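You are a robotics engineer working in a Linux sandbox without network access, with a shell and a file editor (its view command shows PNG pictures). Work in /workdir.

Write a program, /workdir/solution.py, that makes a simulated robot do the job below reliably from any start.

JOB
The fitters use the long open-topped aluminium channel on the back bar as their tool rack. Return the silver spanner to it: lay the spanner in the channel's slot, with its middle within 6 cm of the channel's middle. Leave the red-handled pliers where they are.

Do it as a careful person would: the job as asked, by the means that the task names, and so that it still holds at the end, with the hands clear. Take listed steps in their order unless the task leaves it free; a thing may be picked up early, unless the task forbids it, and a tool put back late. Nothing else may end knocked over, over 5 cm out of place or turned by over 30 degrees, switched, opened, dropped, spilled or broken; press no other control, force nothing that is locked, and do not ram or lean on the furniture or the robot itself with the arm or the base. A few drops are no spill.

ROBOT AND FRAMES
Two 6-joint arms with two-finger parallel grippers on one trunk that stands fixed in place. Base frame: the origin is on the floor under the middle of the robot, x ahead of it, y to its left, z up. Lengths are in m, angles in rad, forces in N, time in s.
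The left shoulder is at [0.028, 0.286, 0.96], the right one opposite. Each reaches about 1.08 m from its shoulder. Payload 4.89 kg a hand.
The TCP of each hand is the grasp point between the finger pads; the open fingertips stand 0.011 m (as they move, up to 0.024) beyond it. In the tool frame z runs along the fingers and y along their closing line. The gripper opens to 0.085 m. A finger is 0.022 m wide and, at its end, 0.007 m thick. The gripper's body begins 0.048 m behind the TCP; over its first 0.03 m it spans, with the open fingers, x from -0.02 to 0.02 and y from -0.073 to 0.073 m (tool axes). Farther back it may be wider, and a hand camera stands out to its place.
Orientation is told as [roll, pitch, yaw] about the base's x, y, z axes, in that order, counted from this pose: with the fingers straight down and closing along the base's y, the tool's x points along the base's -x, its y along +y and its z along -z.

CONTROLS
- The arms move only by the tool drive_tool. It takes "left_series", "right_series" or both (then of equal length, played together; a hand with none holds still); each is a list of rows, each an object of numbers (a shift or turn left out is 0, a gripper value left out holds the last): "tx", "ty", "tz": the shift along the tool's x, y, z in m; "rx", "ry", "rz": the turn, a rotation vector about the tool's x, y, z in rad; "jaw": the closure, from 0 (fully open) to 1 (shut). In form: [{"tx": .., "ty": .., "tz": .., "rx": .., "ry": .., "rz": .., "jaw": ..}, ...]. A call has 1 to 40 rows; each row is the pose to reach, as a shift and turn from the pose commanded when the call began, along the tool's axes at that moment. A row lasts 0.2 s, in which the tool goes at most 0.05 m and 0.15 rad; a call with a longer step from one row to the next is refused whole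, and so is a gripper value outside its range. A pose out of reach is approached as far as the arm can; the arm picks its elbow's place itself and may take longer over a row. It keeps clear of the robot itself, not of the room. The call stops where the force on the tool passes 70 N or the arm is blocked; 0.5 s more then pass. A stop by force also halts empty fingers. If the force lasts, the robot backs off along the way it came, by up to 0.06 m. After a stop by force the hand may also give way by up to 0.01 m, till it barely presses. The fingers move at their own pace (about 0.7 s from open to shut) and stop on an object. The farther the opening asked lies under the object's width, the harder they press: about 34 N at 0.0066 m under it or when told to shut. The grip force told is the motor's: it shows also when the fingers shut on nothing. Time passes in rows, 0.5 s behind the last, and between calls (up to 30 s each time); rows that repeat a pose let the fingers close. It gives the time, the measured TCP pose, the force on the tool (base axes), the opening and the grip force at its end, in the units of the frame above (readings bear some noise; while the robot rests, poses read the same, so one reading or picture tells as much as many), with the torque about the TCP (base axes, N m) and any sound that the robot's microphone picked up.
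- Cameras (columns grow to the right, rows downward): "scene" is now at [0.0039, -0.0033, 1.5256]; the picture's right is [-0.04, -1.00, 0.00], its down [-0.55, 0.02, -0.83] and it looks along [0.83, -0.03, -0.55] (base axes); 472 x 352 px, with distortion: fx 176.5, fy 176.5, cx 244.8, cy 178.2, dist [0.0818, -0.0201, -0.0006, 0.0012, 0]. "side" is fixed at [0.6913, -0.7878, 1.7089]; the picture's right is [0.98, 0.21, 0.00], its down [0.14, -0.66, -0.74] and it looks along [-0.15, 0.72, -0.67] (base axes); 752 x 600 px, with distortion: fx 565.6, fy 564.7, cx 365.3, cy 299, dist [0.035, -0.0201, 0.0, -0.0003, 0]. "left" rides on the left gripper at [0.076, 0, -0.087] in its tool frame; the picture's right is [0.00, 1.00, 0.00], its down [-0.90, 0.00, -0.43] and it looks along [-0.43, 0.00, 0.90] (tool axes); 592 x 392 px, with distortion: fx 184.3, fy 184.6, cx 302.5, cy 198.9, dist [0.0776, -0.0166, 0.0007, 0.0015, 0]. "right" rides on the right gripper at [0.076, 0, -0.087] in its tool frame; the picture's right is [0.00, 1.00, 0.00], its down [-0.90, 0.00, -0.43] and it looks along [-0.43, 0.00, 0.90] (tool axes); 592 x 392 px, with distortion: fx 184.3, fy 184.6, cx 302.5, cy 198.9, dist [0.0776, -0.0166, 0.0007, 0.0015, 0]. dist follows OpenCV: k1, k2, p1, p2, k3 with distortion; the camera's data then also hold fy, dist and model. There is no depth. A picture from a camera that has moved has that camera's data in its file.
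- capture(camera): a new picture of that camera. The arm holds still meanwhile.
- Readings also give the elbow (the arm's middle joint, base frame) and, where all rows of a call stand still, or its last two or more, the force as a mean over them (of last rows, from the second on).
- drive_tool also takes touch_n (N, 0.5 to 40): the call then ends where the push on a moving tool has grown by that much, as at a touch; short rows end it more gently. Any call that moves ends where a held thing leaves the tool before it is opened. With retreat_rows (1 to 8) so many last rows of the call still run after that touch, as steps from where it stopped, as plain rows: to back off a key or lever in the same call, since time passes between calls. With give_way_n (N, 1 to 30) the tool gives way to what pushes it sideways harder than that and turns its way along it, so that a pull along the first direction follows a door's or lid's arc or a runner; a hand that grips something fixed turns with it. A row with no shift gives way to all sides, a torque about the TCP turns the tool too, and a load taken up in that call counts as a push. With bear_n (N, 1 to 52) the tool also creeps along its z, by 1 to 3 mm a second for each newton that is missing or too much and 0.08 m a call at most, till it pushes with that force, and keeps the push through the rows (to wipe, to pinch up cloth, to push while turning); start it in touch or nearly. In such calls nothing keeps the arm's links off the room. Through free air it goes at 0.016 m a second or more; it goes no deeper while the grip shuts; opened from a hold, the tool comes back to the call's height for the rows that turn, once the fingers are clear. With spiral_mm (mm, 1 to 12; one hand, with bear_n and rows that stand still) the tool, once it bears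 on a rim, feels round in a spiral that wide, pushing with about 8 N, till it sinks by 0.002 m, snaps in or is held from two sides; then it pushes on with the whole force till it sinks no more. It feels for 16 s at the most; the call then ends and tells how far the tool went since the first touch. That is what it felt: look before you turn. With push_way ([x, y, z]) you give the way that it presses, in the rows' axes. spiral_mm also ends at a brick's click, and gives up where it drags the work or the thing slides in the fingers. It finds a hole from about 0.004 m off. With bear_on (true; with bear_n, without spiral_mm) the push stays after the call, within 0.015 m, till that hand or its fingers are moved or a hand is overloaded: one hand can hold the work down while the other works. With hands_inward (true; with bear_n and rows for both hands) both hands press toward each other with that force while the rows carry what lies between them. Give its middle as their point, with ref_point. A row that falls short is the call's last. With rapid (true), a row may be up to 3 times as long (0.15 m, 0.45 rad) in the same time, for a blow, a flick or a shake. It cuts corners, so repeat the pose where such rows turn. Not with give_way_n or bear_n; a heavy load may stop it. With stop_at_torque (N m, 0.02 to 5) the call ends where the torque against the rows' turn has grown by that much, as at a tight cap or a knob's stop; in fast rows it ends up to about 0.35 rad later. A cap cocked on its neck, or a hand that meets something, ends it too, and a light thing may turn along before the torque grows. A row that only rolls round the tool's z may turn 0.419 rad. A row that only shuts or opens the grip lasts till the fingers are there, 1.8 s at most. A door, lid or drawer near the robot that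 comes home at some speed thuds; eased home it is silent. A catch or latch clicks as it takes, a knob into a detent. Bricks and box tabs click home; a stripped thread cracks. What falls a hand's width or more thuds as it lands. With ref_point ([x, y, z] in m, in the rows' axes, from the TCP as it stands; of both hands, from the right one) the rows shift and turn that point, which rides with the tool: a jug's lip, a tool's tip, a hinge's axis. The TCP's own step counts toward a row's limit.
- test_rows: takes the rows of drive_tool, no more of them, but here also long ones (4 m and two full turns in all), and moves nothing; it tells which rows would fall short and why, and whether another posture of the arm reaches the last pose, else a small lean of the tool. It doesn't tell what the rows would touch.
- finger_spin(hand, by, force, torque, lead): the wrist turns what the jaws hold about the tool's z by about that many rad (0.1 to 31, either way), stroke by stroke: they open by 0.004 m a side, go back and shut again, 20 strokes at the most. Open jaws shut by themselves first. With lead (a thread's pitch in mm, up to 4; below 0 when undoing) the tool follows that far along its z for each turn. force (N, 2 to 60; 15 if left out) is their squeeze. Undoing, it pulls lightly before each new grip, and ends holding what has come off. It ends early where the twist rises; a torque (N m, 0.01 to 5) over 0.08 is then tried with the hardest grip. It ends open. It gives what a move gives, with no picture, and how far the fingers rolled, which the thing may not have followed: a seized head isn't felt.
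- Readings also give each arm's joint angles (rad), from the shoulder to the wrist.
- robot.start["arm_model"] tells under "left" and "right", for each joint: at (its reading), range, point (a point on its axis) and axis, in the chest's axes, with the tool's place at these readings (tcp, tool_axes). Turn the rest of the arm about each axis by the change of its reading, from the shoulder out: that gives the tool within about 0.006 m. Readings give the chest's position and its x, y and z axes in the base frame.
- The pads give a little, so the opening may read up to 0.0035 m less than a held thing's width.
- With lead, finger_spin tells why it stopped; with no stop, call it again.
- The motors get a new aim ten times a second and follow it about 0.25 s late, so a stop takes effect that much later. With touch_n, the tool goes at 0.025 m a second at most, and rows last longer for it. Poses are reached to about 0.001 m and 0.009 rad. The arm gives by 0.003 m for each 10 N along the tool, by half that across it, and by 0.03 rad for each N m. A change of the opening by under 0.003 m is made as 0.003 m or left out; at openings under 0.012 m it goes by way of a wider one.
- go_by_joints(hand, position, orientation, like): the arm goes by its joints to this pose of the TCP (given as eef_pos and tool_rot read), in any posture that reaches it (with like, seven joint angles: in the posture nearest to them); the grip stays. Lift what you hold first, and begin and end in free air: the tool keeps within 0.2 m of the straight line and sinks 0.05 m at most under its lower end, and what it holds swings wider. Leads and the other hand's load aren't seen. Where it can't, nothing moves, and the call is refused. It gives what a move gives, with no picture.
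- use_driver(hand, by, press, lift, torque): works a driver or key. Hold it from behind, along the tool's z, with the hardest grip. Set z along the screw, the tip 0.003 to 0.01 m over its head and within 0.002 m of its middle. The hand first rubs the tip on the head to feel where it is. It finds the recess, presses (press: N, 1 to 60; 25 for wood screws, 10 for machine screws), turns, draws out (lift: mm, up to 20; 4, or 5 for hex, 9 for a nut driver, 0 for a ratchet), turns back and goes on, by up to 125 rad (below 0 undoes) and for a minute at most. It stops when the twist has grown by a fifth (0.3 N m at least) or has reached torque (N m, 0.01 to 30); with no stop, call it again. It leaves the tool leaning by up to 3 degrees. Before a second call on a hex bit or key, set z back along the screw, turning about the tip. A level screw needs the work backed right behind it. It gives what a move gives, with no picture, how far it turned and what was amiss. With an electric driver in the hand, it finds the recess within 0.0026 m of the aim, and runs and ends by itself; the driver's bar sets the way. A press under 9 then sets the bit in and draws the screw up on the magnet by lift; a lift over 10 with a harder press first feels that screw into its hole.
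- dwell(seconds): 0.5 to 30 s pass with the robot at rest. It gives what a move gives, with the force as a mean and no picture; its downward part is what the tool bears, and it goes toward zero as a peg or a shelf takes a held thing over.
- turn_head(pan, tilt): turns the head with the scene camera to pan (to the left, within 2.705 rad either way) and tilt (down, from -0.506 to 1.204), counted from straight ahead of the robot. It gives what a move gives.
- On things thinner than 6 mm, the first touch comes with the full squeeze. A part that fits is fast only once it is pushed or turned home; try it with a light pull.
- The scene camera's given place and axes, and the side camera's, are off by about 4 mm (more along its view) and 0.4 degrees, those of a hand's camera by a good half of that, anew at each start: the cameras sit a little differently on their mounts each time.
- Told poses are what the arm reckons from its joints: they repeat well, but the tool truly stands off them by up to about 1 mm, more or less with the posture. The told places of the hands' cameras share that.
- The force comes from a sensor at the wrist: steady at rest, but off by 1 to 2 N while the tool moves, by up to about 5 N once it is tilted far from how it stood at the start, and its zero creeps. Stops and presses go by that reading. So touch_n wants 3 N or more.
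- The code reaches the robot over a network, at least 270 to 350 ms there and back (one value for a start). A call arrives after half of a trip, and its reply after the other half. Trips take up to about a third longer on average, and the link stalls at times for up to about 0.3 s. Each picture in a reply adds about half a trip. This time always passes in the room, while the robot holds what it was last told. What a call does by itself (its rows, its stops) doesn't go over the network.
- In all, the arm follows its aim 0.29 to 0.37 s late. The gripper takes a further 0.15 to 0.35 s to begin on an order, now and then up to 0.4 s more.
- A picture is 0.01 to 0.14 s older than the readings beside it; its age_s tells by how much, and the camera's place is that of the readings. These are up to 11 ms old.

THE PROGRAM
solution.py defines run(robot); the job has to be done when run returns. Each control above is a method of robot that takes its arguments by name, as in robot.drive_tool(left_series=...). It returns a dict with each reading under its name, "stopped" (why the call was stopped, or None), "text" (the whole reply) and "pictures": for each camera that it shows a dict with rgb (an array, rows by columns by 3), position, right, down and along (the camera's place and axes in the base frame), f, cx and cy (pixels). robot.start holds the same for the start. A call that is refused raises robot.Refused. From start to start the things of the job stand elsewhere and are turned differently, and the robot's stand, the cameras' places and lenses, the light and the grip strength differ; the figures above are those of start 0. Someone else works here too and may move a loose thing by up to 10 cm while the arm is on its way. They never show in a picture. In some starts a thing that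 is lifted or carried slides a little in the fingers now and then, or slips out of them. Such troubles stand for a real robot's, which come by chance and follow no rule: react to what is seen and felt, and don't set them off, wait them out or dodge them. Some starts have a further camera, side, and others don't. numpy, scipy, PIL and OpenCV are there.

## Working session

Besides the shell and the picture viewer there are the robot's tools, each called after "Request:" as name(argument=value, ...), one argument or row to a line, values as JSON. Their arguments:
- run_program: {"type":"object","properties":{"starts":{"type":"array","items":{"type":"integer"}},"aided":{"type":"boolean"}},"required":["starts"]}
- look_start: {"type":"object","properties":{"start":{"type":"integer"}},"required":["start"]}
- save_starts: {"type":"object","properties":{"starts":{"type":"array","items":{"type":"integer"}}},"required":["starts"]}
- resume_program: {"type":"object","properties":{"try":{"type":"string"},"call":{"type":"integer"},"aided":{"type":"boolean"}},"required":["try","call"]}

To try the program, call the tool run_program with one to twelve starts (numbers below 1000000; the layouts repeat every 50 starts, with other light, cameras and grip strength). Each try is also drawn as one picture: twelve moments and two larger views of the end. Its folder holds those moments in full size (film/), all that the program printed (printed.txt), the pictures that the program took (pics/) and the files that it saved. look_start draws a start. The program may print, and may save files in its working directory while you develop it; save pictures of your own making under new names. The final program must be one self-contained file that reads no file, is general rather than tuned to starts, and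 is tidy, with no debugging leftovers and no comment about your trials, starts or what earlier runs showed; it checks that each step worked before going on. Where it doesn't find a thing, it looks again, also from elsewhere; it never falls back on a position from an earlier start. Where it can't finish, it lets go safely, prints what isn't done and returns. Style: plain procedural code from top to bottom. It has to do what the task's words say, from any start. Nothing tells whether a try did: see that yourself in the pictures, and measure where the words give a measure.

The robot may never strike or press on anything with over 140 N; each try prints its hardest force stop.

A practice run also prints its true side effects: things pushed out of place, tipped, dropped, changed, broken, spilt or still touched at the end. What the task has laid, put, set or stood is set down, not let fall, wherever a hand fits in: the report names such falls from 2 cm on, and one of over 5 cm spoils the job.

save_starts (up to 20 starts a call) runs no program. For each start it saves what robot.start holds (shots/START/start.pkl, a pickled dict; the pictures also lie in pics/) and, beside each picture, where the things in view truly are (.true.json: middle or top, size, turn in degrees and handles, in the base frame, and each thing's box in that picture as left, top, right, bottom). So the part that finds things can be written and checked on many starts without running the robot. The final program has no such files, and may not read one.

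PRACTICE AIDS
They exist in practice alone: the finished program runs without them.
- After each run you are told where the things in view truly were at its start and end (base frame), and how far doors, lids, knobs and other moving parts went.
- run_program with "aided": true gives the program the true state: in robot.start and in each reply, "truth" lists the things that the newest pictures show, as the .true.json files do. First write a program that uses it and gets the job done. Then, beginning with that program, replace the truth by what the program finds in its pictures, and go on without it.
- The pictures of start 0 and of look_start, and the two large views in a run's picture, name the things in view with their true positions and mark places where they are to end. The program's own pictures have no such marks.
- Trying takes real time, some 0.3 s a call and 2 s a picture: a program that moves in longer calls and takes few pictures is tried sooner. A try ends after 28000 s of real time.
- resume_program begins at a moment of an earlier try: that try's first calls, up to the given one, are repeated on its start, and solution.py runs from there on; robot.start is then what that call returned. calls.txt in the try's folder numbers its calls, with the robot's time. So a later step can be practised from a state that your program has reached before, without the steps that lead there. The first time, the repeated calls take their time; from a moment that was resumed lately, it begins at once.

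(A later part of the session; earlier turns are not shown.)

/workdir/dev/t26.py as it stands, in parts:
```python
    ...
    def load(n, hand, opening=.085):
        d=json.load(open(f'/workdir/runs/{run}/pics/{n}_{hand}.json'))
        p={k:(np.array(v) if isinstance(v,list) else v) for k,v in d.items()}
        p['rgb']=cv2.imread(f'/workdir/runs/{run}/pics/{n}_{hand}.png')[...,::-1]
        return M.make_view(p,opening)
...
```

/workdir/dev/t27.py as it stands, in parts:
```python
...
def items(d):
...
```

Request:
run_program(
  starts=[7001,7055,7109,7163,7217,7271,7325,7379,7433,7487,7541,7595],
  aided=false,
)

```text
start 7001: the program ran to its end; ended at 114 s after 56 calls; force stops 0; side effects: none; picture: runs/027_start7001/film.png
truly, at the start (base frame, m): spanner middle [0.54, -0.059, 1.034], turned -68.0 degrees; aluminium channel middle [0.675, -0.16, 1.042], turned 8.0 degrees; pliers middle [0.518, -0.349, 1.038], turned 90.0 degrees
truly, at the end (base frame, m): spanner middle [0.674, -0.152, 1.037], turned -83.0 degrees; aluminium channel middle [0.675, -0.16, 1.042], turned 8.0 degrees; pliers middle [0.518, -0.349, 1.038], turned 90.0 degrees; face mask middle [0.692, 0.363, 1.031], its own corners [[0.611, 0.302, 1.031], [0.783, 0.326, 1.031], [0.774, 0.42, 1.031], [0.602, 0.395, 1.032]], 100% lying open
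The spanner slipped out of the fingers; looking for it again.
The spanner slipped out of the fingers; looking for it again.
Done: the spanner lies in the slot, 0.5 cm from the channel's middle.

start 7055: the program ran to its end; ended at 109 s after 56 calls; force stops 0; side effects: none; picture: runs/027_start7055/film.png
truly, at the start (base frame, m): spanner middle [0.496, 0.273, 1.034], turned -173.0 degrees; aluminium channel middle [0.675, -0.06, 1.042], turned 8.0 degrees; pliers middle [0.518, -0.249, 1.038], turned 90.0 degrees
truly, at the end (base frame, m): spanner middle [0.675, -0.057, 1.037], turned 99.0 degrees; aluminium channel middle [0.675, -0.06, 1.042], turned 8.0 degrees; pliers middle [0.518, -0.249, 1.038], turned 90.0 degrees; face mask middle [0.692, 0.463, 1.031], its own corners [[0.611, 0.402, 1.031], [0.783, 0.426, 1.031], [0.774, 0.52, 1.031], [0.602, 0.495, 1.032]], 100% lying open
The spanner slipped out of the fingers; looking for it again.
Done: the spanner lies in the slot, 0.5 cm from the channel's middle.

start 7109: the program ran to its end; ended at 97 s after 46 calls; force stops 0; side effects: none; picture: runs/027_start7109/film.png
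truly, at the start (base frame, m): spanner middle [0.528, -0.069, 1.034], turned 81.0 degrees; aluminium channel middle [0.675, -0.11, 1.042], turned 8.0 degrees; pliers middle [0.518, -0.299, 1.038], turned 90.0 degrees; face mask middle [0.692, 0.413, 1.031], its own corners [[0.611, 0.352, 1.031], [0.783, 0.376, 1.031], [0.774, 0.47, 1.031], [0.602, 0.445, 1.032]], 100% lying open
truly, at the end (base frame, m): spanner middle [0.674, -0.108, 1.037], turned 99.0 degrees; aluminium channel middle [0.675, -0.11, 1.042], turned 8.0 degrees; pliers middle [0.518, -0.299, 1.038], turned 90.0 degrees; face mask middle [0.692, 0.413, 1.031], its own corners [[0.611, 0.352, 1.031], [0.783, 0.376, 1.031], [0.774, 0.47, 1.031], [0.602, 0.445, 1.032]], 100% lying open
The spanner slipped out of the fingers; looking for it again.
Done: the spanner lies in the slot, 0.2 cm from the channel's middle.

start 7163: the program ran to its end; ended at 102 s after 50 calls; force stops 0; side effects: none; picture: runs/027_start7163/film.png
truly, at the start (base frame, m): spanner middle [0.44, 0.044, 1.034], turned -96.0 degrees; aluminium channel middle [0.675, -0.11, 1.042], turned 8.0 degrees; pliers middle [0.518, -0.299, 1.038], turned 90.0 degrees; face mask middle [0.692, 0.413, 1.031], its own corners [[0.611, 0.352, 1.031], [0.783, 0.376, 1.031], [0.774, 0.47, 1.031], [0.602, 0.445, 1.032]], 100% lying open
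truly, at the end (base frame, m): spanner middle [0.676, -0.11, 1.037], turned -81.0 degrees; aluminium channel middle [0.675, -0.11, 1.042], turned 8.0 degrees; pliers middle [0.518, -0.299, 1.038], turned 90.0 degrees; face mask middle [0.692, 0.413, 1.031], its own corners [[0.611, 0.352, 1.031], [0.783, 0.376, 1.031], [0.774, 0.47, 1.031], [0.602, 0.445, 1.032]], 100% lying open
The spanner slipped out of the fingers; looking for it again.
Done: the spanner lies in the slot, 0.2 cm from the channel's middle.

start 7217: the program ran to its end; ended at 92 s after 44 calls; force stops 0; side effects: none; picture: runs/027_start7217/film.png
truly, at the start (base frame, m): spanner middle [0.485, 0.128, 1.034], turned -96.0 degrees; aluminium channel middle [0.675, -0.11, 1.042], turned 8.0 degrees; pliers middle [0.518, -0.299, 1.038], turned 90.0 degrees; drawing sheet middle [0.85, -0.45, 1.03], its own corners [[0.93, -0.603, 1.03], [0.968, -0.325, 1.031], [0.77, -0.297, 1.031], [0.732, -0.575, 1.03]], 100% lying open
truly, at the end (base frame, m): spanner middle [0.676, -0.112, 1.037], turned -81.0 degrees; aluminium channel middle [0.675, -0.11, 1.042], turned 8.0 degrees; pliers middle [0.518, -0.299, 1.038], turned 90.0 degrees; face mask middle [0.692, 0.413, 1.031], its own corners [[0.611, 0.352, 1.031], [0.783, 0.376, 1.031], [0.774, 0.47, 1.031], [0.602, 0.445, 1.032]], 100% lying open
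Done: the spanner lies in the slot, 0.1 cm from the channel's middle.

start 7271: the program ran to its end; ended at 97 s after 47 calls; force stops 0; side effects: none; picture: runs/027_start7271/film.png
truly, at the start (base frame, m): spanner middle [0.542, 0.152, 1.034], turned 85.0 degrees; aluminium channel middle [0.675, -0.11, 1.042], turned 8.0 degrees; pliers middle [0.518, -0.299, 1.038], turned 90.0 degrees; face mask middle [0.692, 0.413, 1.031], its own corners [[0.611, 0.352, 1.031], [0.783, 0.376, 1.031], [0.774, 0.47, 1.031], [0.602, 0.445, 1.032]], 100% lying open
truly, at the end (base frame, m): spanner middle [0.676, -0.11, 1.037], turned 99.0 degrees; aluminium channel middle [0.676, -0.11, 1.042], turned 8.0 degrees; pliers middle [0.518, -0.299, 1.038], turned 90.0 degrees; face mask middle [0.692, 0.413, 1.031], its own corners [[0.611, 0.352, 1.031], [0.783, 0.376, 1.031], [0.774, 0.47, 1.031], [0.602, 0.445, 1.032]], 100% lying open
The spanner slipped out of the fingers; looking for it again.
Done: the spanner lies in the slot, 0.3 cm from the channel's middle.

start 7325: the program ran to its end; ended at 100 s after 48 calls; force stops 0; side effects: none; picture: runs/027_start7325/film.png
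truly, at the start (base frame, m): spanner middle [0.494, 0.074, 1.034], turned -128.0 degrees; aluminium channel middle [0.675, -0.11, 1.042], turned 8.0 degrees; pliers middle [0.518, -0.299, 1.038], turned 90.0 degrees
truly, at the end (base frame, m): spanner middle [0.675, -0.113, 1.037], turned -81.0 degrees; aluminium channel middle [0.674, -0.11, 1.042], turned 8.0 degrees; pliers middle [0.518, -0.299, 1.038], turned 90.0 degrees; face mask middle [0.692, 0.413, 1.031], its own corners [[0.611, 0.352, 1.031], [0.783, 0.376, 1.031], [0.774, 0.47, 1.031], [0.602, 0.445, 1.032]], 100% lying open
The spanner slipped out of the fingers; looking for it again.
Done: the spanner lies in the slot, 0.2 cm from the channel's middle.

start 7379: the program ran to its end; ended at 93 s after 45 calls; force stops 0; side effects: none; picture: runs/027_start7379/film.png
truly, at the start (base frame, m): spanner middle [0.46, 0.065, 1.034], turned 75.0 degrees; aluminium channel middle [0.675, -0.11, 1.042], turned 8.0 degrees; pliers middle [0.518, -0.299, 1.038], turned 90.0 degrees
truly, at the end (base frame, m): spanner middle [0.675, -0.107, 1.037], turned 99.0 degrees; aluminium channel middle [0.676, -0.11, 1.042], turned 8.0 degrees; pliers middle [0.518, -0.299, 1.038], turned 90.0 degrees; face mask middle [0.692, 0.413, 1.031], its own corners [[0.611, 0.352, 1.031], [0.783, 0.376, 1.031], [0.774, 0.47, 1.031], [0.602, 0.445, 1.032]], 100% lying open
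The spanner slipped out of the fingers; looking for it again.
Done: the spanner lies in the slot, 0.1 cm from the channel's middle.

start 7433: the program ran to its end; ended at 104 s after 47 calls; force stops 0; side effects: none; picture: runs/027_start7433/film.png
truly, at the start (base frame, m): spanner middle [0.464, 0.33, 1.034], turned -19.0 degrees; aluminium channel middle [0.675, -0.06, 1.042], turned 8.0 degrees; pliers middle [0.518, -0.249, 1.038], turned 90.0 degrees; face mask middle [0.692, 0.463, 1.031], its own corners [[0.611, 0.402, 1.031], [0.783, 0.426, 1.031], [0.774, 0.52, 1.031], [0.602, 0.495, 1.032]], 100% lying open
truly, at the end (base frame, m): spanner middle [0.677, -0.056, 1.037], turned -83.0 degrees; aluminium channel middle [0.676, -0.06, 1.042], turned 8.0 degrees; pliers middle [0.518, -0.249, 1.038], turned 90.0 degrees; face mask middle [0.692, 0.463, 1.031], its own corners [[0.611, 0.402, 1.031], [0.783, 0.426, 1.031], [0.774, 0.52, 1.031], [0.602, 0.495, 1.032]], 100% lying open
Done: the spanner lies in the slot, 0.7 cm from the channel's middle.

start 7487: the program ran to its end; ended at 92 s after 45 calls; force stops 0; side effects: none; picture: runs/027_start7487/film.png
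truly, at the start (base frame, m): spanner middle [0.491, 0.042, 1.034], turned -43.0 degrees; aluminium channel middle [0.675, -0.01, 1.042], turned 8.0 degrees; pliers middle [0.518, -0.199, 1.038], turned 90.0 degrees
truly, at the end (base frame, m): spanner middle [0.675, -0.008, 1.037], turned -81.0 degrees; aluminium channel middle [0.675, -0.01, 1.042], turned 8.0 degrees; pliers middle [0.518, -0.199, 1.038], turned 90.0 degrees
The spanner slipped out of the fingers; looking for it again.
Done: the spanner lies in the slot, 0.1 cm from the channel's middle.

start 7541: the program ran to its end; ended at 92 s after 44 calls; force stops 0; side effects: none; picture: runs/027_start7541/film.png
truly, at the start (base frame, m): spanner middle [0.596, 0.178, 1.034], turned -128.0 degrees; aluminium channel middle [0.825, -0.16, 1.042], turned 8.0 degrees
truly, at the end (base frame, m): spanner middle [0.826, -0.16, 1.037], turned -82.0 degrees; aluminium channel middle [0.825, -0.16, 1.042], turned 8.0 degrees; pliers middle [0.668, -0.349, 1.038], turned 90.0 degrees
Done: the spanner lies in the slot, 0.3 cm from the channel's middle.

start 7595: the program ran to its end; ended at 80 s after 38 calls; force stops 0; side effects: none; picture: runs/027_start7595/film.png
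truly, at the start (base frame, m): spanner middle [0.478, 0.028, 1.034], turned 105.0 degrees; aluminium channel middle [0.675, -0.11, 1.042], turned 8.0 degrees; pliers middle [0.518, -0.299, 1.038], turned 90.0 degrees
truly, at the end (base frame, m): spanner middle [0.674, -0.113, 1.037], turned 99.0 degrees; aluminium channel middle [0.675, -0.11, 1.042], turned 8.0 degrees; pliers middle [0.518, -0.299, 1.038], turned 90.0 degrees; face mask middle [0.692, 0.413, 1.031], its own corners [[0.611, 0.352, 1.031], [0.783, 0.376, 1.031], [0.774, 0.47, 1.031], [0.602, 0.445, 1.032]], 100% lying open
Done: the spanner lies in the slot, 0.4 cm from the channel's middle.
```

```bash
cd /workdir && ls runs/027_start7379 runs/027_start7379/pics | head -70; for s in 7379 7487; do echo "== $s"; cut -c1-220 runs/027_start$s/calls.txt; done
```

```text
runs/027_start7379:
calls.txt
film
film.png
pics
printed.txt
solution.py

runs/027_start7379/pics:
000_left.json
000_left.png
000_right.json
000_right.png
000_scene.json
000_scene.png
000_side.json
000_side.png
003_left.json
003_left.png
004_right.json
004_right.png
008_left.json
008_left.png
009_right.json
009_right.png
013_right.json
013_right.png
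016_right.json
016_right.png
020_right.json
020_right.png
025_right.json
025_right.png
027_right.json
027_right.png
032_right.json
032_right.png
037_right.json
037_right.png
039_right.json
039_right.png
042_right.json
042_right.png
047_right.json
047_right.png
051_right.json
051_right.png
052_left.json
052_left.png
056_right.json
056_right.png
057_left.json
057_left.png
== 7379
1 2.1 s drive_tool
2 3.5 s drive_tool
3 3.9 s capture
4 4.3 s capture
5 6.3 s drive_tool
6 8.1 s drive_tool
7 8.4 s capture
8 8.9 s capture
9 28.1 s drive_tool
10 32.5 s drive_tool
11 32.9 s capture
12 37.5 s drive_tool
13 37.8 s capture
14 39.4 s drive_tool
15 42.6 s drive_tool
16 43.0 s capture
17 45.5 s drive_tool
18 47.1 s drive_tool
19 48.5 s drive_tool
20 48.9 s capture
21 53.3 s drive_tool
22 53.7 s capture
23 55.2 s drive_tool
24 58.7 s drive_tool
25 59.0 s capture
26 61.3 s drive_tool
27 63.1 s drive_tool
28 65.9 s drive_tool
29 66.2 s capture
30 69.0 s drive_tool
31 69.3 s capture
32 72.2 s drive_tool
33 72.6 s capture
34 74.8 s drive_tool
35 76.2 s drive_tool
36 78.3 s drive_tool
37 78.6 s capture
38 84.0 s drive_tool
39 86.7 s drive_tool
40 87.1 s capture
41 87.6 s capture
42 89.5 s drive_tool
43 91.4 s drive_tool
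44 91.8 s capture
45 92.3 s capture
== 7487
1 2.1 s drive_tool
2 4.0 s drive_tool
3 4.3 s capture
4 4.7 s capture
5 6.6 s drive_tool
6 8.4 s drive_tool
7 8.7 s capture
8 9.1 s capture
9 28.8 s drive_tool
10 34.1 s drive_tool
11 34.4 s capture
12 38.4 s drive_tool
13 38.7 s capture
14 40.2 s drive_tool
15 43.6 s drive_tool
16 43.9 s capture
17 46.3 s drive_tool
18 47.9 s drive_tool
19 49.3 s drive_tool
20 49.6 s capture
21 53.2 s drive_tool
22 53.5 s capture
23 55.2 s drive_tool
24 58.5 s drive_tool
25 58.8 s capture
26 61.2 s drive_tool
27 62.9 s drive_tool
28 65.0 s drive_tool
29 65.3 s capture
30 67.8 s drive_tool
31 68.1 s capture
32 71.0 s drive_tool
33 71.3 s capture
34 73.7 s drive_tool
35 75.1 s drive_tool
36 77.0 s drive_tool
37 77.3 s capture
38 83.4 s drive_tool
39 86.1 s drive_tool
40 86.4 s capture
41 86.8 s capture
42 88.7 s drive_tool
43 90.5 s drive_tool
44 90.8 s capture
45 91.2 s capture
```

View /workdir/runs/027_start7379/film.png

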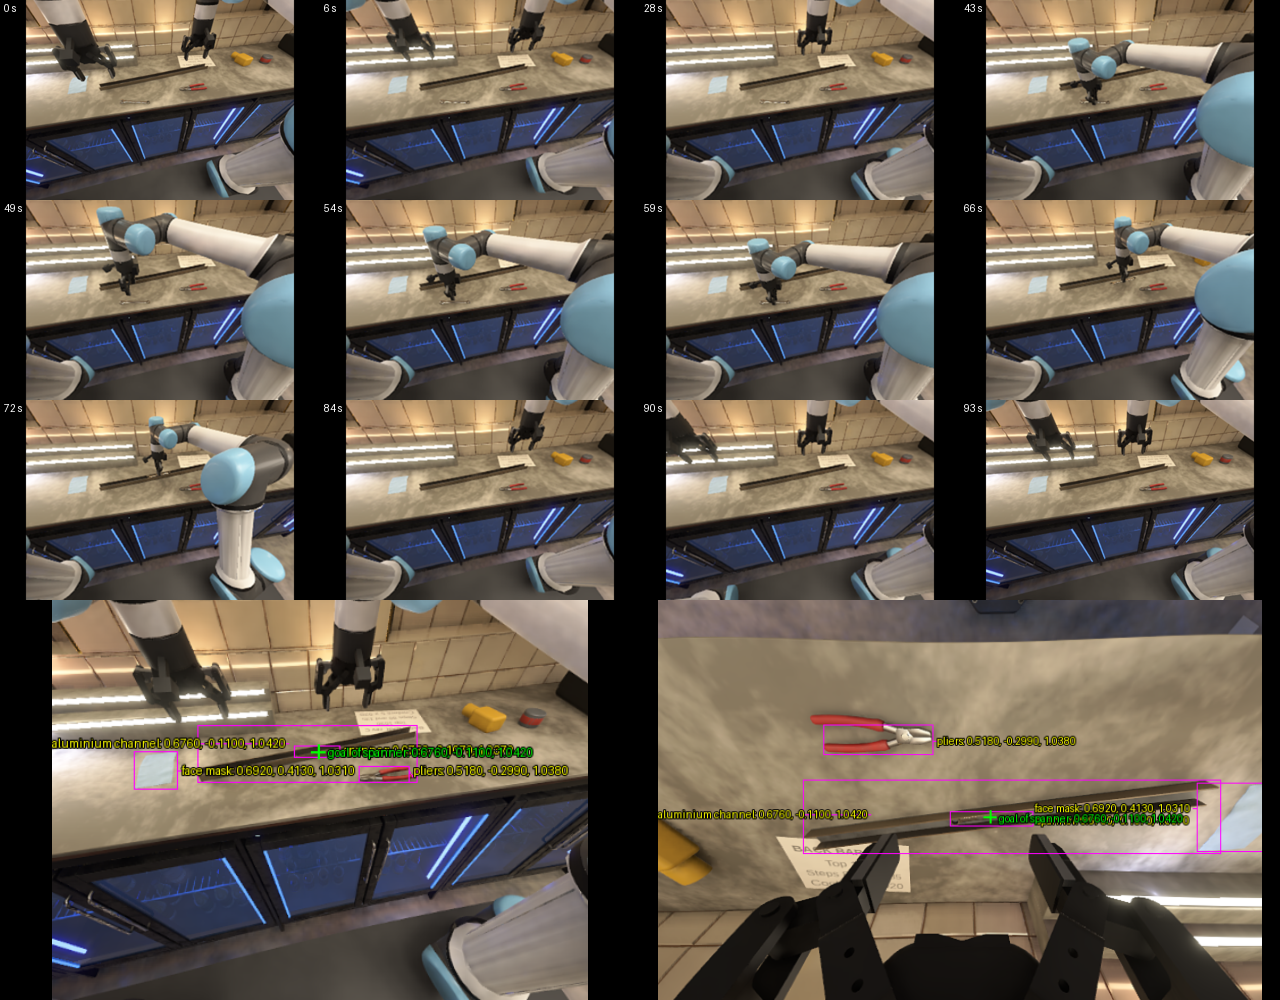

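```bash
cd /workdir && cat dev/runmont.py; for s in 7001 7055 7109 7163 7271 7325 7217 7433 7541 7595; do echo "== $s: $(awk '{printf "%s:%s ", $2, substr($4,1,1)}' runs/027_start$s/calls.txt | cut -d' ' -f9-)"; done; ls runs/027_start7001/pics | grep png | tr '\n' ' '
```

```text
import sys, glob, cv2, numpy as np, os
out, run = sys.argv[1], sys.argv[2]
lo, hi = (int(sys.argv[3]), int(sys.argv[4])) if len(sys.argv) > 3 else (1, 999)
fs = [f for f in sorted(glob.glob(f'runs/{run}/pics/*.png')) if lo <= int(os.path.basename(f)[:3]) <= hi]
ims = []
for f in fs:
    im = cv2.resize(cv2.imread(f), (370, 245), interpolation=cv2.INTER_AREA)
    cv2.putText(im, os.path.basename(f)[:-4], (4, 16), 0, 0.55, (0, 255, 255), 2)
    ims.append(im)
n = 5
while len(ims) % n: ims.append(np.zeros_like(ims[0]))
cv2.imwrite(out, np.vstack([np.hstack(ims[i:i+n]) for i in range(0, len(ims), n)]))
print(len(fs))
== 7001: 28.1:d 32.7:d 33.1:c 37.8:d 38.1:c 39.8:d 43.3:d 43.7:c 46.0:d 48.1:d 49.5:d 49.9:c 54.2:d 54.5:c 56.1:d 59.8:d 60.1:c 62.6:d 64.3:d 66.3:d 66.7:c 70.9:d 71.3:c 72.9:d 76.5:d 76.8:c 79.3:d 81.2:d 83.2:d 83.5:c 87.5:d 87.8:c 89.5:d 89.9:c 93.0:d 93.3:c 96.0:d 97.4:d 99.5:d 99.8:c 106.0:d 108.6:d 109.0:c 109.5:c 111.5:d 113.3:d 113.6:c 114.2:c 
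== 7055: 28.6:d 30.6:d 30.9:c 35.0:d 35.4:c 37.6:d 38.0:c 41.5:d 41.8:c 44.8:d 45.1:c 46.6:d 50.1:d 50.4:c 52.7:d 54.5:d 58.3:d 58.6:c 60.8:d 62.8:d 63.2:c 66.0:d 66.3:c 70.6:d 71.0:c 72.5:d 76.0:d 76.3:c 78.8:d 80.6:d 82.2:d 82.5:c 85.3:d 85.6:c 88.6:d 88.9:c 91.5:d 92.9:d 95.0:d 95.3:c 100.5:d 103.2:d 103.5:c 104.1:c 106.1:d 107.8:d 108.2:c 108.7:c 
== 7109: 28.6:d 32.9:d 33.2:c 37.9:d 38.2:c 40.1:d 43.3:d 43.6:c 46.2:d 48.1:d 49.8:d 51.2:d 51.6:c 56.6:d 57.0:c 58.6:d 62.2:d 62.5:c 65.1:d 66.9:d 68.2:d 68.5:c 71.4:d 71.7:c 75.1:d 75.4:c 78.3:d 79.8:d 81.9:d 82.2:c 88.4:d 91.1:d 91.4:c 92.0:c 94.1:d 95.9:d 96.3:c 96.8:c 
== 7163: 29.4:d 33.2:d 33.6:c 37.9:d 38.3:c 40.0:d 43.0:d 43.4:c 45.7:d 47.5:d 49.4:d 50.9:d 51.2:c 54.6:d 55.0:c 58.6:d 59.0:c 60.6:d 64.2:d 64.5:c 67.1:d 69.1:d 71.5:d 71.8:c 74.7:d 75.0:c 76.8:d 77.3:c 80.4:d 80.7:c 82.9:d 84.4:d 86.6:d 87.0:c 93.3:d 95.9:d 96.2:c 96.8:c 98.8:d 100.7:d 101.1:c 101.7:c 
== 7271: 29.5:d 33.7:d 34.0:c 38.2:d 38.6:c 40.1:d 43.2:d 43.5:c 46.0:d 47.9:d 49.4:d 49.8:c 53.9:d 54.2:c 55.8:d 59.3:d 59.6:c 61.9:d 63.6:d 67.0:d 67.3:c 69.9:d 70.2:c 72.0:d 72.4:c 75.6:d 75.9:c 78.5:d 79.8:d 81.8:d 82.2:c 88.4:d 91.2:d 91.5:c 92.0:c 94.0:d 95.8:d 96.2:c 96.7:c 
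== 7325: 31.1:d 33.9:d 34.3:c 38.7:d 39.0:c 40.5:d 44.0:d 44.4:c 46.8:d 48.6:d 51.2:d 52.5:d 52.9:c 56.7:d 57.0:c 61.4:d 61.9:c 63.5:d 66.9:d 67.2:c 69.5:d 71.3:d 73.3:d 73.7:c 76.3:d 76.7:c 80.0:d 80.3:c 82.9:d 84.2:d 86.2:d 86.6:c 92.2:d 94.8:d 95.1:c 95.6:c 97.5:d 99.3:d 99.6:c 100.1:c 
== 7217: 29.2:d 33.0:d 33.3:c 37.3:d 37.7:c 40.0:d 40.5:c 44.6:d 45.0:c 50.0:d 50.4:c 51.9:d 55.5:d 55.8:c 58.1:d 60.0:d 62.8:d 63.1:c 65.8:d 66.2:c 68.0:d 68.3:c 71.4:d 71.7:c 74.1:d 75.5:d 77.6:d 77.9:c 83.5:d 86.1:d 86.5:c 87.0:c 89.0:d 91.0:d 91.4:c 91.9:c 
== 7433: 29.5:d 35.3:d 36.3:d 36.6:c 40.4:d 40.7:c 42.9:d 43.2:c 51.5:d 53.1:d 53.4:c 57.8:d 58.1:c 59.6:d 63.0:d 63.2:c 65.6:d 67.3:d 70.8:d 71.1:c 73.9:d 74.2:c 75.9:d 76.2:c 79.0:d 79.3:c 82.0:d 83.3:d 89.0:d 90.5:d 90.8:c 96.3:d 98.8:d 99.1:c 99.6:c 101.4:d 103.1:d 103.4:c 103.8:c 
== 7541: 29.7:d 32.8:d 33.2:c 37.1:d 37.6:c 39.9:d 40.3:c 43.1:d 43.6:c 47.1:d 47.6:c 49.2:d 52.7:d 53.1:c 55.8:d 57.6:d 61.3:d 61.7:c 64.4:d 64.8:c 66.5:d 66.9:c 70.2:d 70.7:c 73.3:d 74.9:d 77.0:d 77.5:c 83.0:d 85.6:d 86.1:c 86.8:c 88.8:d 90.8:d 91.2:c 91.8:c 
== 7595: 30.3:d 34.1:d 34.4:c 38.3:d 38.6:c 40.3:d 43.7:d 44.0:c 46.3:d 48.1:d 50.7:d 51.1:c 53.9:d 54.3:c 56.0:d 56.4:c 59.3:d 59.7:c 62.0:d 63.4:d 65.4:d 65.7:c 71.2:d 73.8:d 74.1:c 74.7:c 76.6:d 78.4:d 78.8:c 79.3:c 
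000_left.png 000_right.png 000_scene.png 000_side.png 003_left.png 004_right.png 008_left.png 009_right.png 013_right.png 016_right.png 020_right.png 025_right.png 027_right.png 032_right.png 037_right.png 039_right.png 043_right.png 048_right.png 051_right.png 053_right.png 056_right.png 061_right.png 065_right.png 066_left.png 070_right.png 071_left.png 
```

```bash
cd /workdir && python3 dev/runmont.py view/s7379.png 027_start7379 13 47; cat runs/027_start7379/pics/020_right.json | head -50; grep -l "slipped" runs/0*_start*/printed.txt | sed 's/runs\///; s/\/printed.txt//' | tr '\n' ' '
```

```text
10
{"position": [0.4789, 0.1368, 1.1394], "right": [0.9664, -0.2568, -0.0045], "down": [-0.2299, -0.8729, 0.4305], "along": [-0.1146, -0.415, -0.9026], "f": 184.3, "cx": 302.5, "cy": 198.9, "fy": 184.6, "dist": [0.0776, -0.0166, 0.0007, 0.0015, 0], "model": "radial", "age_s": 0.041}017_start103 017_start68 018_start105 018_start111 018_start53 019_start20 019_start23 019_start29 020_start32 020_start39 021_start33 022_start180 022_start73 022_start75 022_start82 022_start86 023_start124 023_start126 023_start182 023_start224 023_start91 024_start48 024_start49 025_start2022 025_start2024 025_start2026 025_start2037 025_start3039 026_start1039 026_start2112 026_start2124 026_start2133 026_start2141 027_start7001 027_start7055 027_start7109 027_start7163 027_start7271 027_start7325 027_start7379 027_start7487 
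```

View /workdir/view/s7379.png

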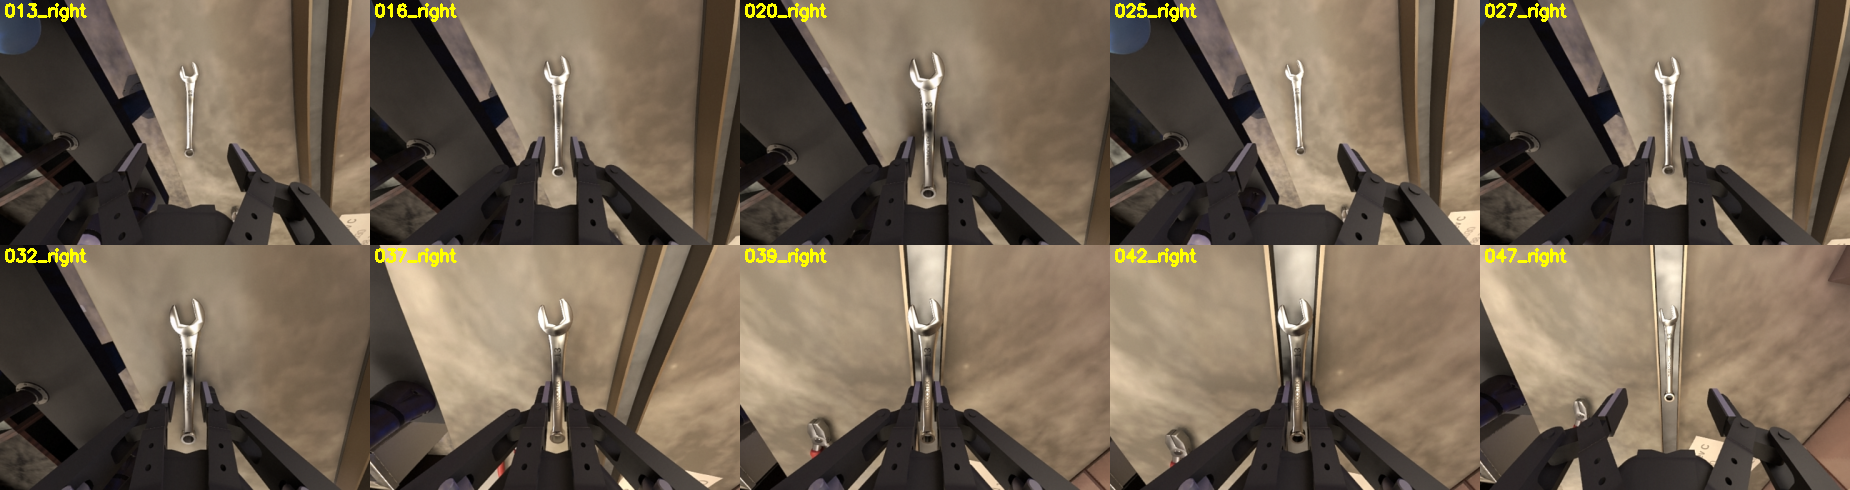

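```bash
cd /workdir && cat > dev/griph.py <<'EOF'
import sys, glob, json, os, numpy as np
# TCP/fingertip height at every hand picture taken with the fingertips near the counter
for run in sorted(glob.glob(f'runs/{sys.argv[1]}_start*')):
    out = []
    for f in sorted(glob.glob(run + '/pics/*.json')):
        n = os.path.basename(f)
        if n.startswith('000') or not ('left' in n or 'right' in n): continue
        d = json.load(open(f))
        p, r, dn, a = (np.array(d[k]) for k in ('position', 'right', 'down', 'along'))
        z = -0.43 * dn + 0.903 * a; x = -0.903 * dn - 0.43 * a
        tip = p - 0.076 * x + (0.087 + 0.0235) * z
        if tip[2] < 1.04: out.append(f"{n[:3]}:{(tip[2]-1.03)*1000:+.1f}mm")
    slips = open(run + '/printed.txt').read().count('slipped')
    print(os.path.basename(run), 'slips', slips, out)
EOF
python3 dev/griph.py 027; python3 dev/griph.py 019; cmp dev/main.py solution.py && echo same
```

```text
027_start7001 slips 2 ['020:+0.5mm', '032:+0.5mm', '043:+0.5mm']
027_start7055 slips 1 ['027:-0.1mm', '045:-0.3mm']
027_start7109 slips 1 ['020:-0.2mm', '033:-0.2mm']
027_start7163 slips 1 ['020:-0.4mm', '035:-0.2mm']
027_start7217 slips 0 ['028:-0.1mm']
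027_start7271 slips 1 ['019:-1.3mm', '031:-1.3mm']
027_start7325 slips 1 ['020:-1.5mm', '035:-1.5mm']
027_start7379 slips 1 ['020:-1.1mm', '032:-1.5mm']
027_start7433 slips 0 ['031:-0.7mm']
027_start7487 slips 1 ['020:-0.8mm', '032:-0.8mm']
027_start7541 slips 0 ['027:-0.7mm']
027_start7595 slips 0 ['020:-1.2mm']
019_start20 slips 2 ['020:-0.8mm', '031:-0.9mm', '047:-0.9mm']
019_start21 slips 0 ['027:-0.8mm']
019_start22 slips 0 ['022:-0.9mm']
019_start23 slips 1 ['027:-0.6mm', '043:-0.8mm']
019_start24 slips 0 ['024:-0.7mm', '044:-0.8mm']
019_start25 slips 0 ['027:-0.7mm']
019_start26 slips 0 ['019:-1.0mm']
019_start27 slips 0 ['020:-0.5mm']
019_start28 slips 0 ['019:-1.3mm']
019_start29 slips 1 ['020:-1.6mm', '035:-1.8mm']
019_start30 slips 0 ['020:+0.2mm']
019_start31 slips 0 ['020:-0.6mm']
same
```

Request:
run_program(
  starts=[8039,8102,8156,8210,8264,8318,8372,8426,8480,8534,8592,8647],
  aided=false,
)

```text
start 8039: the program ran to its end; ended at 80 s after 39 calls; force stops 0; side effects: none; picture: runs/028_start8039/film.png
truly, at the start (base frame, m): spanner middle [0.546, 0.028, 1.034], turned 24.0 degrees; aluminium channel middle [0.725, -0.11, 1.042], turned 8.0 degrees; pliers middle [0.568, -0.299, 1.038], turned 90.0 degrees; face mask middle [0.742, 0.413, 1.031], its own corners [[0.661, 0.352, 1.031], [0.833, 0.376, 1.031], [0.824, 0.47, 1.031], [0.652, 0.445, 1.032]], 100% lying open
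truly, at the end (base frame, m): spanner middle [0.724, -0.111, 1.037], turned 99.0 degrees; aluminium channel middle [0.725, -0.11, 1.042], turned 8.0 degrees; pliers middle [0.568, -0.299, 1.038], turned 90.0 degrees; face mask middle [0.742, 0.413, 1.031], its own corners [[0.661, 0.352, 1.031], [0.833, 0.376, 1.031], [0.824, 0.47, 1.031], [0.652, 0.445, 1.032]], 100% lying open
Done: the spanner lies in the slot, 0.4 cm from the channel's middle.

start 8102: the program ran to its end; ended at 80 s after 38 calls; force stops 0; side effects: none; picture: runs/028_start8102/film.png
truly, at the start (base frame, m): spanner middle [0.531, -0.058, 1.034], turned -92.0 degrees; aluminium channel middle [0.675, -0.06, 1.042], turned 8.0 degrees; pliers middle [0.518, -0.249, 1.038], turned 90.0 degrees
truly, at the end (base frame, m): spanner middle [0.675, -0.06, 1.037], turned -81.0 degrees; aluminium channel middle [0.675, -0.06, 1.042], turned 8.0 degrees; pliers middle [0.518, -0.249, 1.038], turned 90.0 degrees; face mask middle [0.692, 0.463, 1.031], its own corners [[0.611, 0.402, 1.031], [0.783, 0.426, 1.031], [0.774, 0.52, 1.031], [0.602, 0.495, 1.032]], 100% lying open
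Done: the spanner lies in the slot, 0.3 cm from the channel's middle.

start 8156: the program ran to its end; ended at 113 s after 54 calls; force stops 0; side effects: none; picture: runs/028_start8156/film.png
truly, at the start (base frame, m): spanner middle [0.583, 0.139, 1.034], turned 110.0 degrees; aluminium channel middle [0.825, -0.16, 1.042], turned 8.0 degrees
truly, at the end (base frame, m): spanner middle [0.826, -0.162, 1.037], turned 99.0 degrees; aluminium channel middle [0.826, -0.16, 1.042], turned 8.0 degrees; pliers middle [0.668, -0.349, 1.038], turned 90.0 degrees
The spanner slipped out of the fingers; looking for it again.
The spanner slipped out of the fingers; looking for it again.
Done: the spanner lies in the slot, 0.3 cm from the channel's middle.

start 8210: the program ran to its end; ended at 151 s after 77 calls; force stops 0; side effects: none; picture: runs/028_start8210/film.png
truly, at the start (base frame, m): spanner middle [0.532, -0.062, 1.034], turned -133.0 degrees; aluminium channel middle [0.725, -0.16, 1.042], turned 8.0 degrees; pliers middle [0.568, -0.349, 1.038], turned 90.0 degrees
truly, at the end (base frame, m): spanner middle [0.726, -0.16, 1.037], turned -81.0 degrees; aluminium channel middle [0.725, -0.16, 1.042], turned 8.0 degrees; pliers middle [0.568, -0.349, 1.038], turned 90.0 degrees; face mask middle [0.742, 0.363, 1.031], its own corners [[0.661, 0.302, 1.031], [0.833, 0.326, 1.031], [0.824, 0.42, 1.031], [0.652, 0.395, 1.032]], 100% lying open
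The spanner slipped out of the fingers; looking for it again.
The spanner slipped out of the fingers; looking for it again.
The spanner slipped out of the fingers; looking for it again.
Done: the spanner lies in the slot, 0.3 cm from the channel's middle.

start 8264: the program ran to its end; ended at 92 s after 44 calls; force stops 0; side effects: none; picture: runs/028_start8264/film.png
truly, at the start (base frame, m): spanner middle [0.574, 0.248, 1.034], turned -75.0 degrees; aluminium channel middle [0.725, -0.06, 1.042], turned 8.0 degrees; pliers middle [0.568, -0.249, 1.038], turned 90.0 degrees
truly, at the end (base frame, m): spanner middle [0.724, -0.056, 1.037], turned -80.0 degrees; aluminium channel middle [0.725, -0.06, 1.042], turned 8.0 degrees; pliers middle [0.568, -0.249, 1.038], turned 90.0 degrees; face mask middle [0.742, 0.463, 1.031], its own corners [[0.661, 0.402, 1.031], [0.833, 0.426, 1.031], [0.824, 0.52, 1.031], [0.652, 0.495, 1.032]], 100% lying open
Done: the spanner lies in the slot, 0.4 cm from the channel's middle.

start 8318: the program ran to its end; ended at 76 s after 36 calls; force stops 0; side effects: none; picture: runs/028_start8318/film.png
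truly, at the start (base frame, m): spanner middle [0.5, -0.068, 1.034], turned -46.0 degrees; aluminium channel middle [0.675, -0.16, 1.042], turned 8.0 degrees; pliers middle [0.518, -0.349, 1.038], turned 90.0 degrees
truly, at the end (base frame, m): spanner middle [0.675, -0.155, 1.037], turned -81.0 degrees; aluminium channel middle [0.675, -0.16, 1.042], turned 8.0 degrees; pliers middle [0.518, -0.349, 1.038], turned 90.0 degrees; face mask middle [0.692, 0.363, 1.031], its own corners [[0.611, 0.302, 1.031], [0.783, 0.326, 1.031], [0.774, 0.42, 1.031], [0.602, 0.395, 1.032]], 100% lying open
Done: the spanner lies in the slot, 0.2 cm from the channel's middle.

start 8372: the program ran to its end; ended at 168 s after 76 calls; force stops 0; side effects: none; picture: runs/028_start8372/film.png
truly, at the start (base frame, m): spanner middle [0.487, 0.25, 1.034], turned -21.0 degrees; aluminium channel middle [0.675, -0.11, 1.042], turned 8.0 degrees; pliers middle [0.518, -0.299, 1.038], turned 90.0 degrees; face mask middle [0.692, 0.413, 1.031], its own corners [[0.611, 0.352, 1.031], [0.783, 0.376, 1.031], [0.774, 0.47, 1.031], [0.602, 0.445, 1.032]], 100% lying open
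truly, at the end (base frame, m): spanner middle [0.671, -0.113, 1.037], turned -80.0 degrees; aluminium channel middle [0.675, -0.11, 1.042], turned 8.0 degrees; pliers middle [0.518, -0.299, 1.038], turned 90.0 degrees; face mask middle [0.692, 0.413, 1.031], its own corners [[0.611, 0.352, 1.031], [0.783, 0.376, 1.031], [0.774, 0.47, 1.031], [0.602, 0.445, 1.032]], 100% lying open
The spanner slipped out of the fingers; looking for it again.
The spanner slipped out of the fingers; looking for it again.
Done: the spanner lies in the slot, 0.4 cm from the channel's middle.

start 8426: the program ran to its end; ended at 122 s after 59 calls; force stops 0; side effects: none; picture: runs/028_start8426/film.png
truly, at the start (base frame, m): spanner middle [0.47, 0.011, 1.034], turned 48.0 degrees; aluminium channel middle [0.675, -0.06, 1.042], turned 8.0 degrees; pliers middle [0.518, -0.249, 1.038], turned 90.0 degrees
truly, at the end (base frame, m): spanner middle [0.675, -0.057, 1.037], turned 99.0 degrees; aluminium channel middle [0.675, -0.06, 1.042], turned 8.0 degrees; pliers middle [0.518, -0.249, 1.038], turned 90.0 degrees; face mask middle [0.692, 0.463, 1.031], its own corners [[0.611, 0.402, 1.031], [0.783, 0.426, 1.031], [0.774, 0.52, 1.031], [0.602, 0.495, 1.032]], 100% lying open
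The spanner slipped out of the fingers; looking for it again.
Done: the spanner lies in the slot, 0.2 cm from the channel's middle.

start 8480: the program ran to its end; ended at 90 s after 39 calls; force stops 0; side effects: none; picture: runs/028_start8480/film.png
truly, at the start (base frame, m): spanner middle [0.498, 0.259, 1.034], turned 57.0 degrees; aluminium channel middle [0.675, -0.16, 1.042], turned 8.0 degrees; pliers middle [0.518, -0.349, 1.038], turned 90.0 degrees
truly, at the end (base frame, m): spanner middle [0.677, -0.156, 1.037], turned 99.0 degrees; aluminium channel middle [0.675, -0.16, 1.042], turned 8.0 degrees; pliers middle [0.518, -0.349, 1.038], turned 90.0 degrees; face mask middle [0.692, 0.363, 1.031], its own corners [[0.611, 0.302, 1.031], [0.783, 0.326, 1.031], [0.774, 0.42, 1.031], [0.602, 0.395, 1.032]], 100% lying open
Done: the spanner lies in the slot, 0.6 cm from the channel's middle.

start 8534: the program ran to its end; ended at 91 s after 43 calls; force stops 0; side effects: none; picture: runs/028_start8534/film.png
truly, at the start (base frame, m): spanner middle [0.614, 0.173, 1.034], turned -104.0 degrees; aluminium channel middle [0.825, -0.16, 1.042], turned 8.0 degrees
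truly, at the end (base frame, m): spanner middle [0.825, -0.163, 1.037], turned -80.0 degrees; aluminium channel middle [0.825, -0.16, 1.042], turned 8.0 degrees; pliers middle [0.668, -0.349, 1.038], turned 90.0 degrees
Done: the spanner lies in the slot, 0.1 cm from the channel's middle.

start 8592: the program ran to its end; ended at 85 s after 42 calls; force stops 0; side effects: none; picture: runs/028_start8592/film.png
truly, at the start (base frame, m): spanner middle [0.505, -0.114, 1.034], turned -69.0 degrees; aluminium channel middle [0.675, -0.16, 1.042], turned 8.0 degrees; pliers middle [0.518, -0.349, 1.038], turned 90.0 degrees
truly, at the end (base frame, m): spanner middle [0.676, -0.155, 1.037], turned -82.0 degrees; aluminium channel middle [0.675, -0.16, 1.042], turned 8.0 degrees; pliers middle [0.518, -0.349, 1.038], turned 90.0 degrees; face mask middle [0.692, 0.363, 1.031], its own corners [[0.611, 0.302, 1.031], [0.783, 0.326, 1.031], [0.774, 0.42, 1.031], [0.602, 0.395, 1.032]], 100% lying open
Done: the spanner lies in the slot, 0.2 cm from the channel's middle.

start 8647: the program ran to its end; ended at 76 s after 36 calls; force stops 0; side effects: none; picture: runs/028_start8647/film.png
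truly, at the start (base frame, m): spanner middle [0.477, 0.149, 1.034], turned -168.0 degrees; aluminium channel middle [0.675, -0.11, 1.042], turned 8.0 degrees; pliers middle [0.518, -0.299, 1.038], turned 90.0 degrees
truly, at the end (base frame, m): spanner middle [0.677, -0.111, 1.037], turned 99.0 degrees; aluminium channel middle [0.677, -0.11, 1.042], turned 9.0 degrees; pliers middle [0.518, -0.299, 1.038], turned 90.0 degrees; face mask middle [0.692, 0.413, 1.031], its own corners [[0.611, 0.352, 1.031], [0.783, 0.376, 1.031], [0.774, 0.47, 1.031], [0.602, 0.445, 1.032]], 100% lying open
Done: the spanner lies in the slot, 0.2 cm from the channel's middle.
```

```bash
cd /workdir && python3 dev/griph.py 028; python3 dev/runmont.py view/s8372.png 028_start8372 10 999; python3 dev/runmont.py view/s8210.png 028_start8210 10 999
python3 - <<'EOF'
import numpy as np
ends = {7001:((.674,-.152),(.675,-.16)),7055:((.675,-.057),(.675,-.06)),7109:((.674,-.108),(.675,-.11)),7163:((.676,-.11),(.675,-.11)),
7217:((.676,-.112),(.675,-.11)),7271:((.676,-.11),(.676,-.11)),7325:((.675,-.113),(.674,-.11)),7379:((.675,-.107),(.676,-.11)),
7433:((.677,-.056),(.676,-.06)),7487:((.675,-.008),(.675,-.01)),7541:((.826,-.16),(.825,-.16)),7595:((.674,-.113),(.675,-.11)),
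8039:((.724,-.111),(.725,-.11)),8102:((.675,-.06),(.675,-.06)),8156:((.826,-.162),(.826,-.16)),8210:((.726,-.16),(.725,-.16)),
8264:((.724,-.056),(.725,-.06)),8318:((.675,-.155),(.675,-.16)),8372:((.671,-.113),(.675,-.11)),8426:((.675,-.057),(.675,-.06)),
8480:((.677,-.156),(.675,-.16)),8534:((.825,-.163),(.825,-.16)),8592:((.676,-.155),(.675,-.16)),8647:((.677,-.111),(.677,-.11))}
d = {k: np.subtract(*v) for k, v in ends.items()}
a = np.radians(8)
print('max distance mm', max(np.linalg.norm(v) for v in d.values())*1000, 'max across mm', max(abs(v @ [np.cos(a), np.sin(a)]) for v in d.values())*1000)
EOF
cat runs/02[78]_start*/printed.txt | grep -c slipped; grep -l slipped runs/02[78]_start*/printed.txt | wc -l
```

```text
028_start8039 slips 0 ['020:-0.6mm']
028_start8102 slips 0 ['020:-0.9mm']
028_start8156 slips 2 ['020:-0.8mm', '032:-0.5mm', '044:-0.7mm']
028_start8210 slips 3 ['019:-0.3mm', '031:-0.4mm', '047:-0.5mm', '060:-0.4mm']
028_start8264 slips 0 ['027:-0.5mm']
028_start8318 slips 0 ['020:-1.0mm']
028_start8372 slips 2 ['030:+0.3mm', '048:+0.3mm']
028_start8426 slips 1 ['028:-1.1mm', '045:-0.7mm']
028_start8480 slips 0 ['020:-0.4mm']
028_start8534 slips 0 ['020:+0.5mm']
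028_start8592 slips 0 ['027:-1.1mm']
028_start8647 slips 0 ['019:-0.9mm']
22
25
max distance mm 8.062257748298556 max across mm 4.378591577846482
17
12
```

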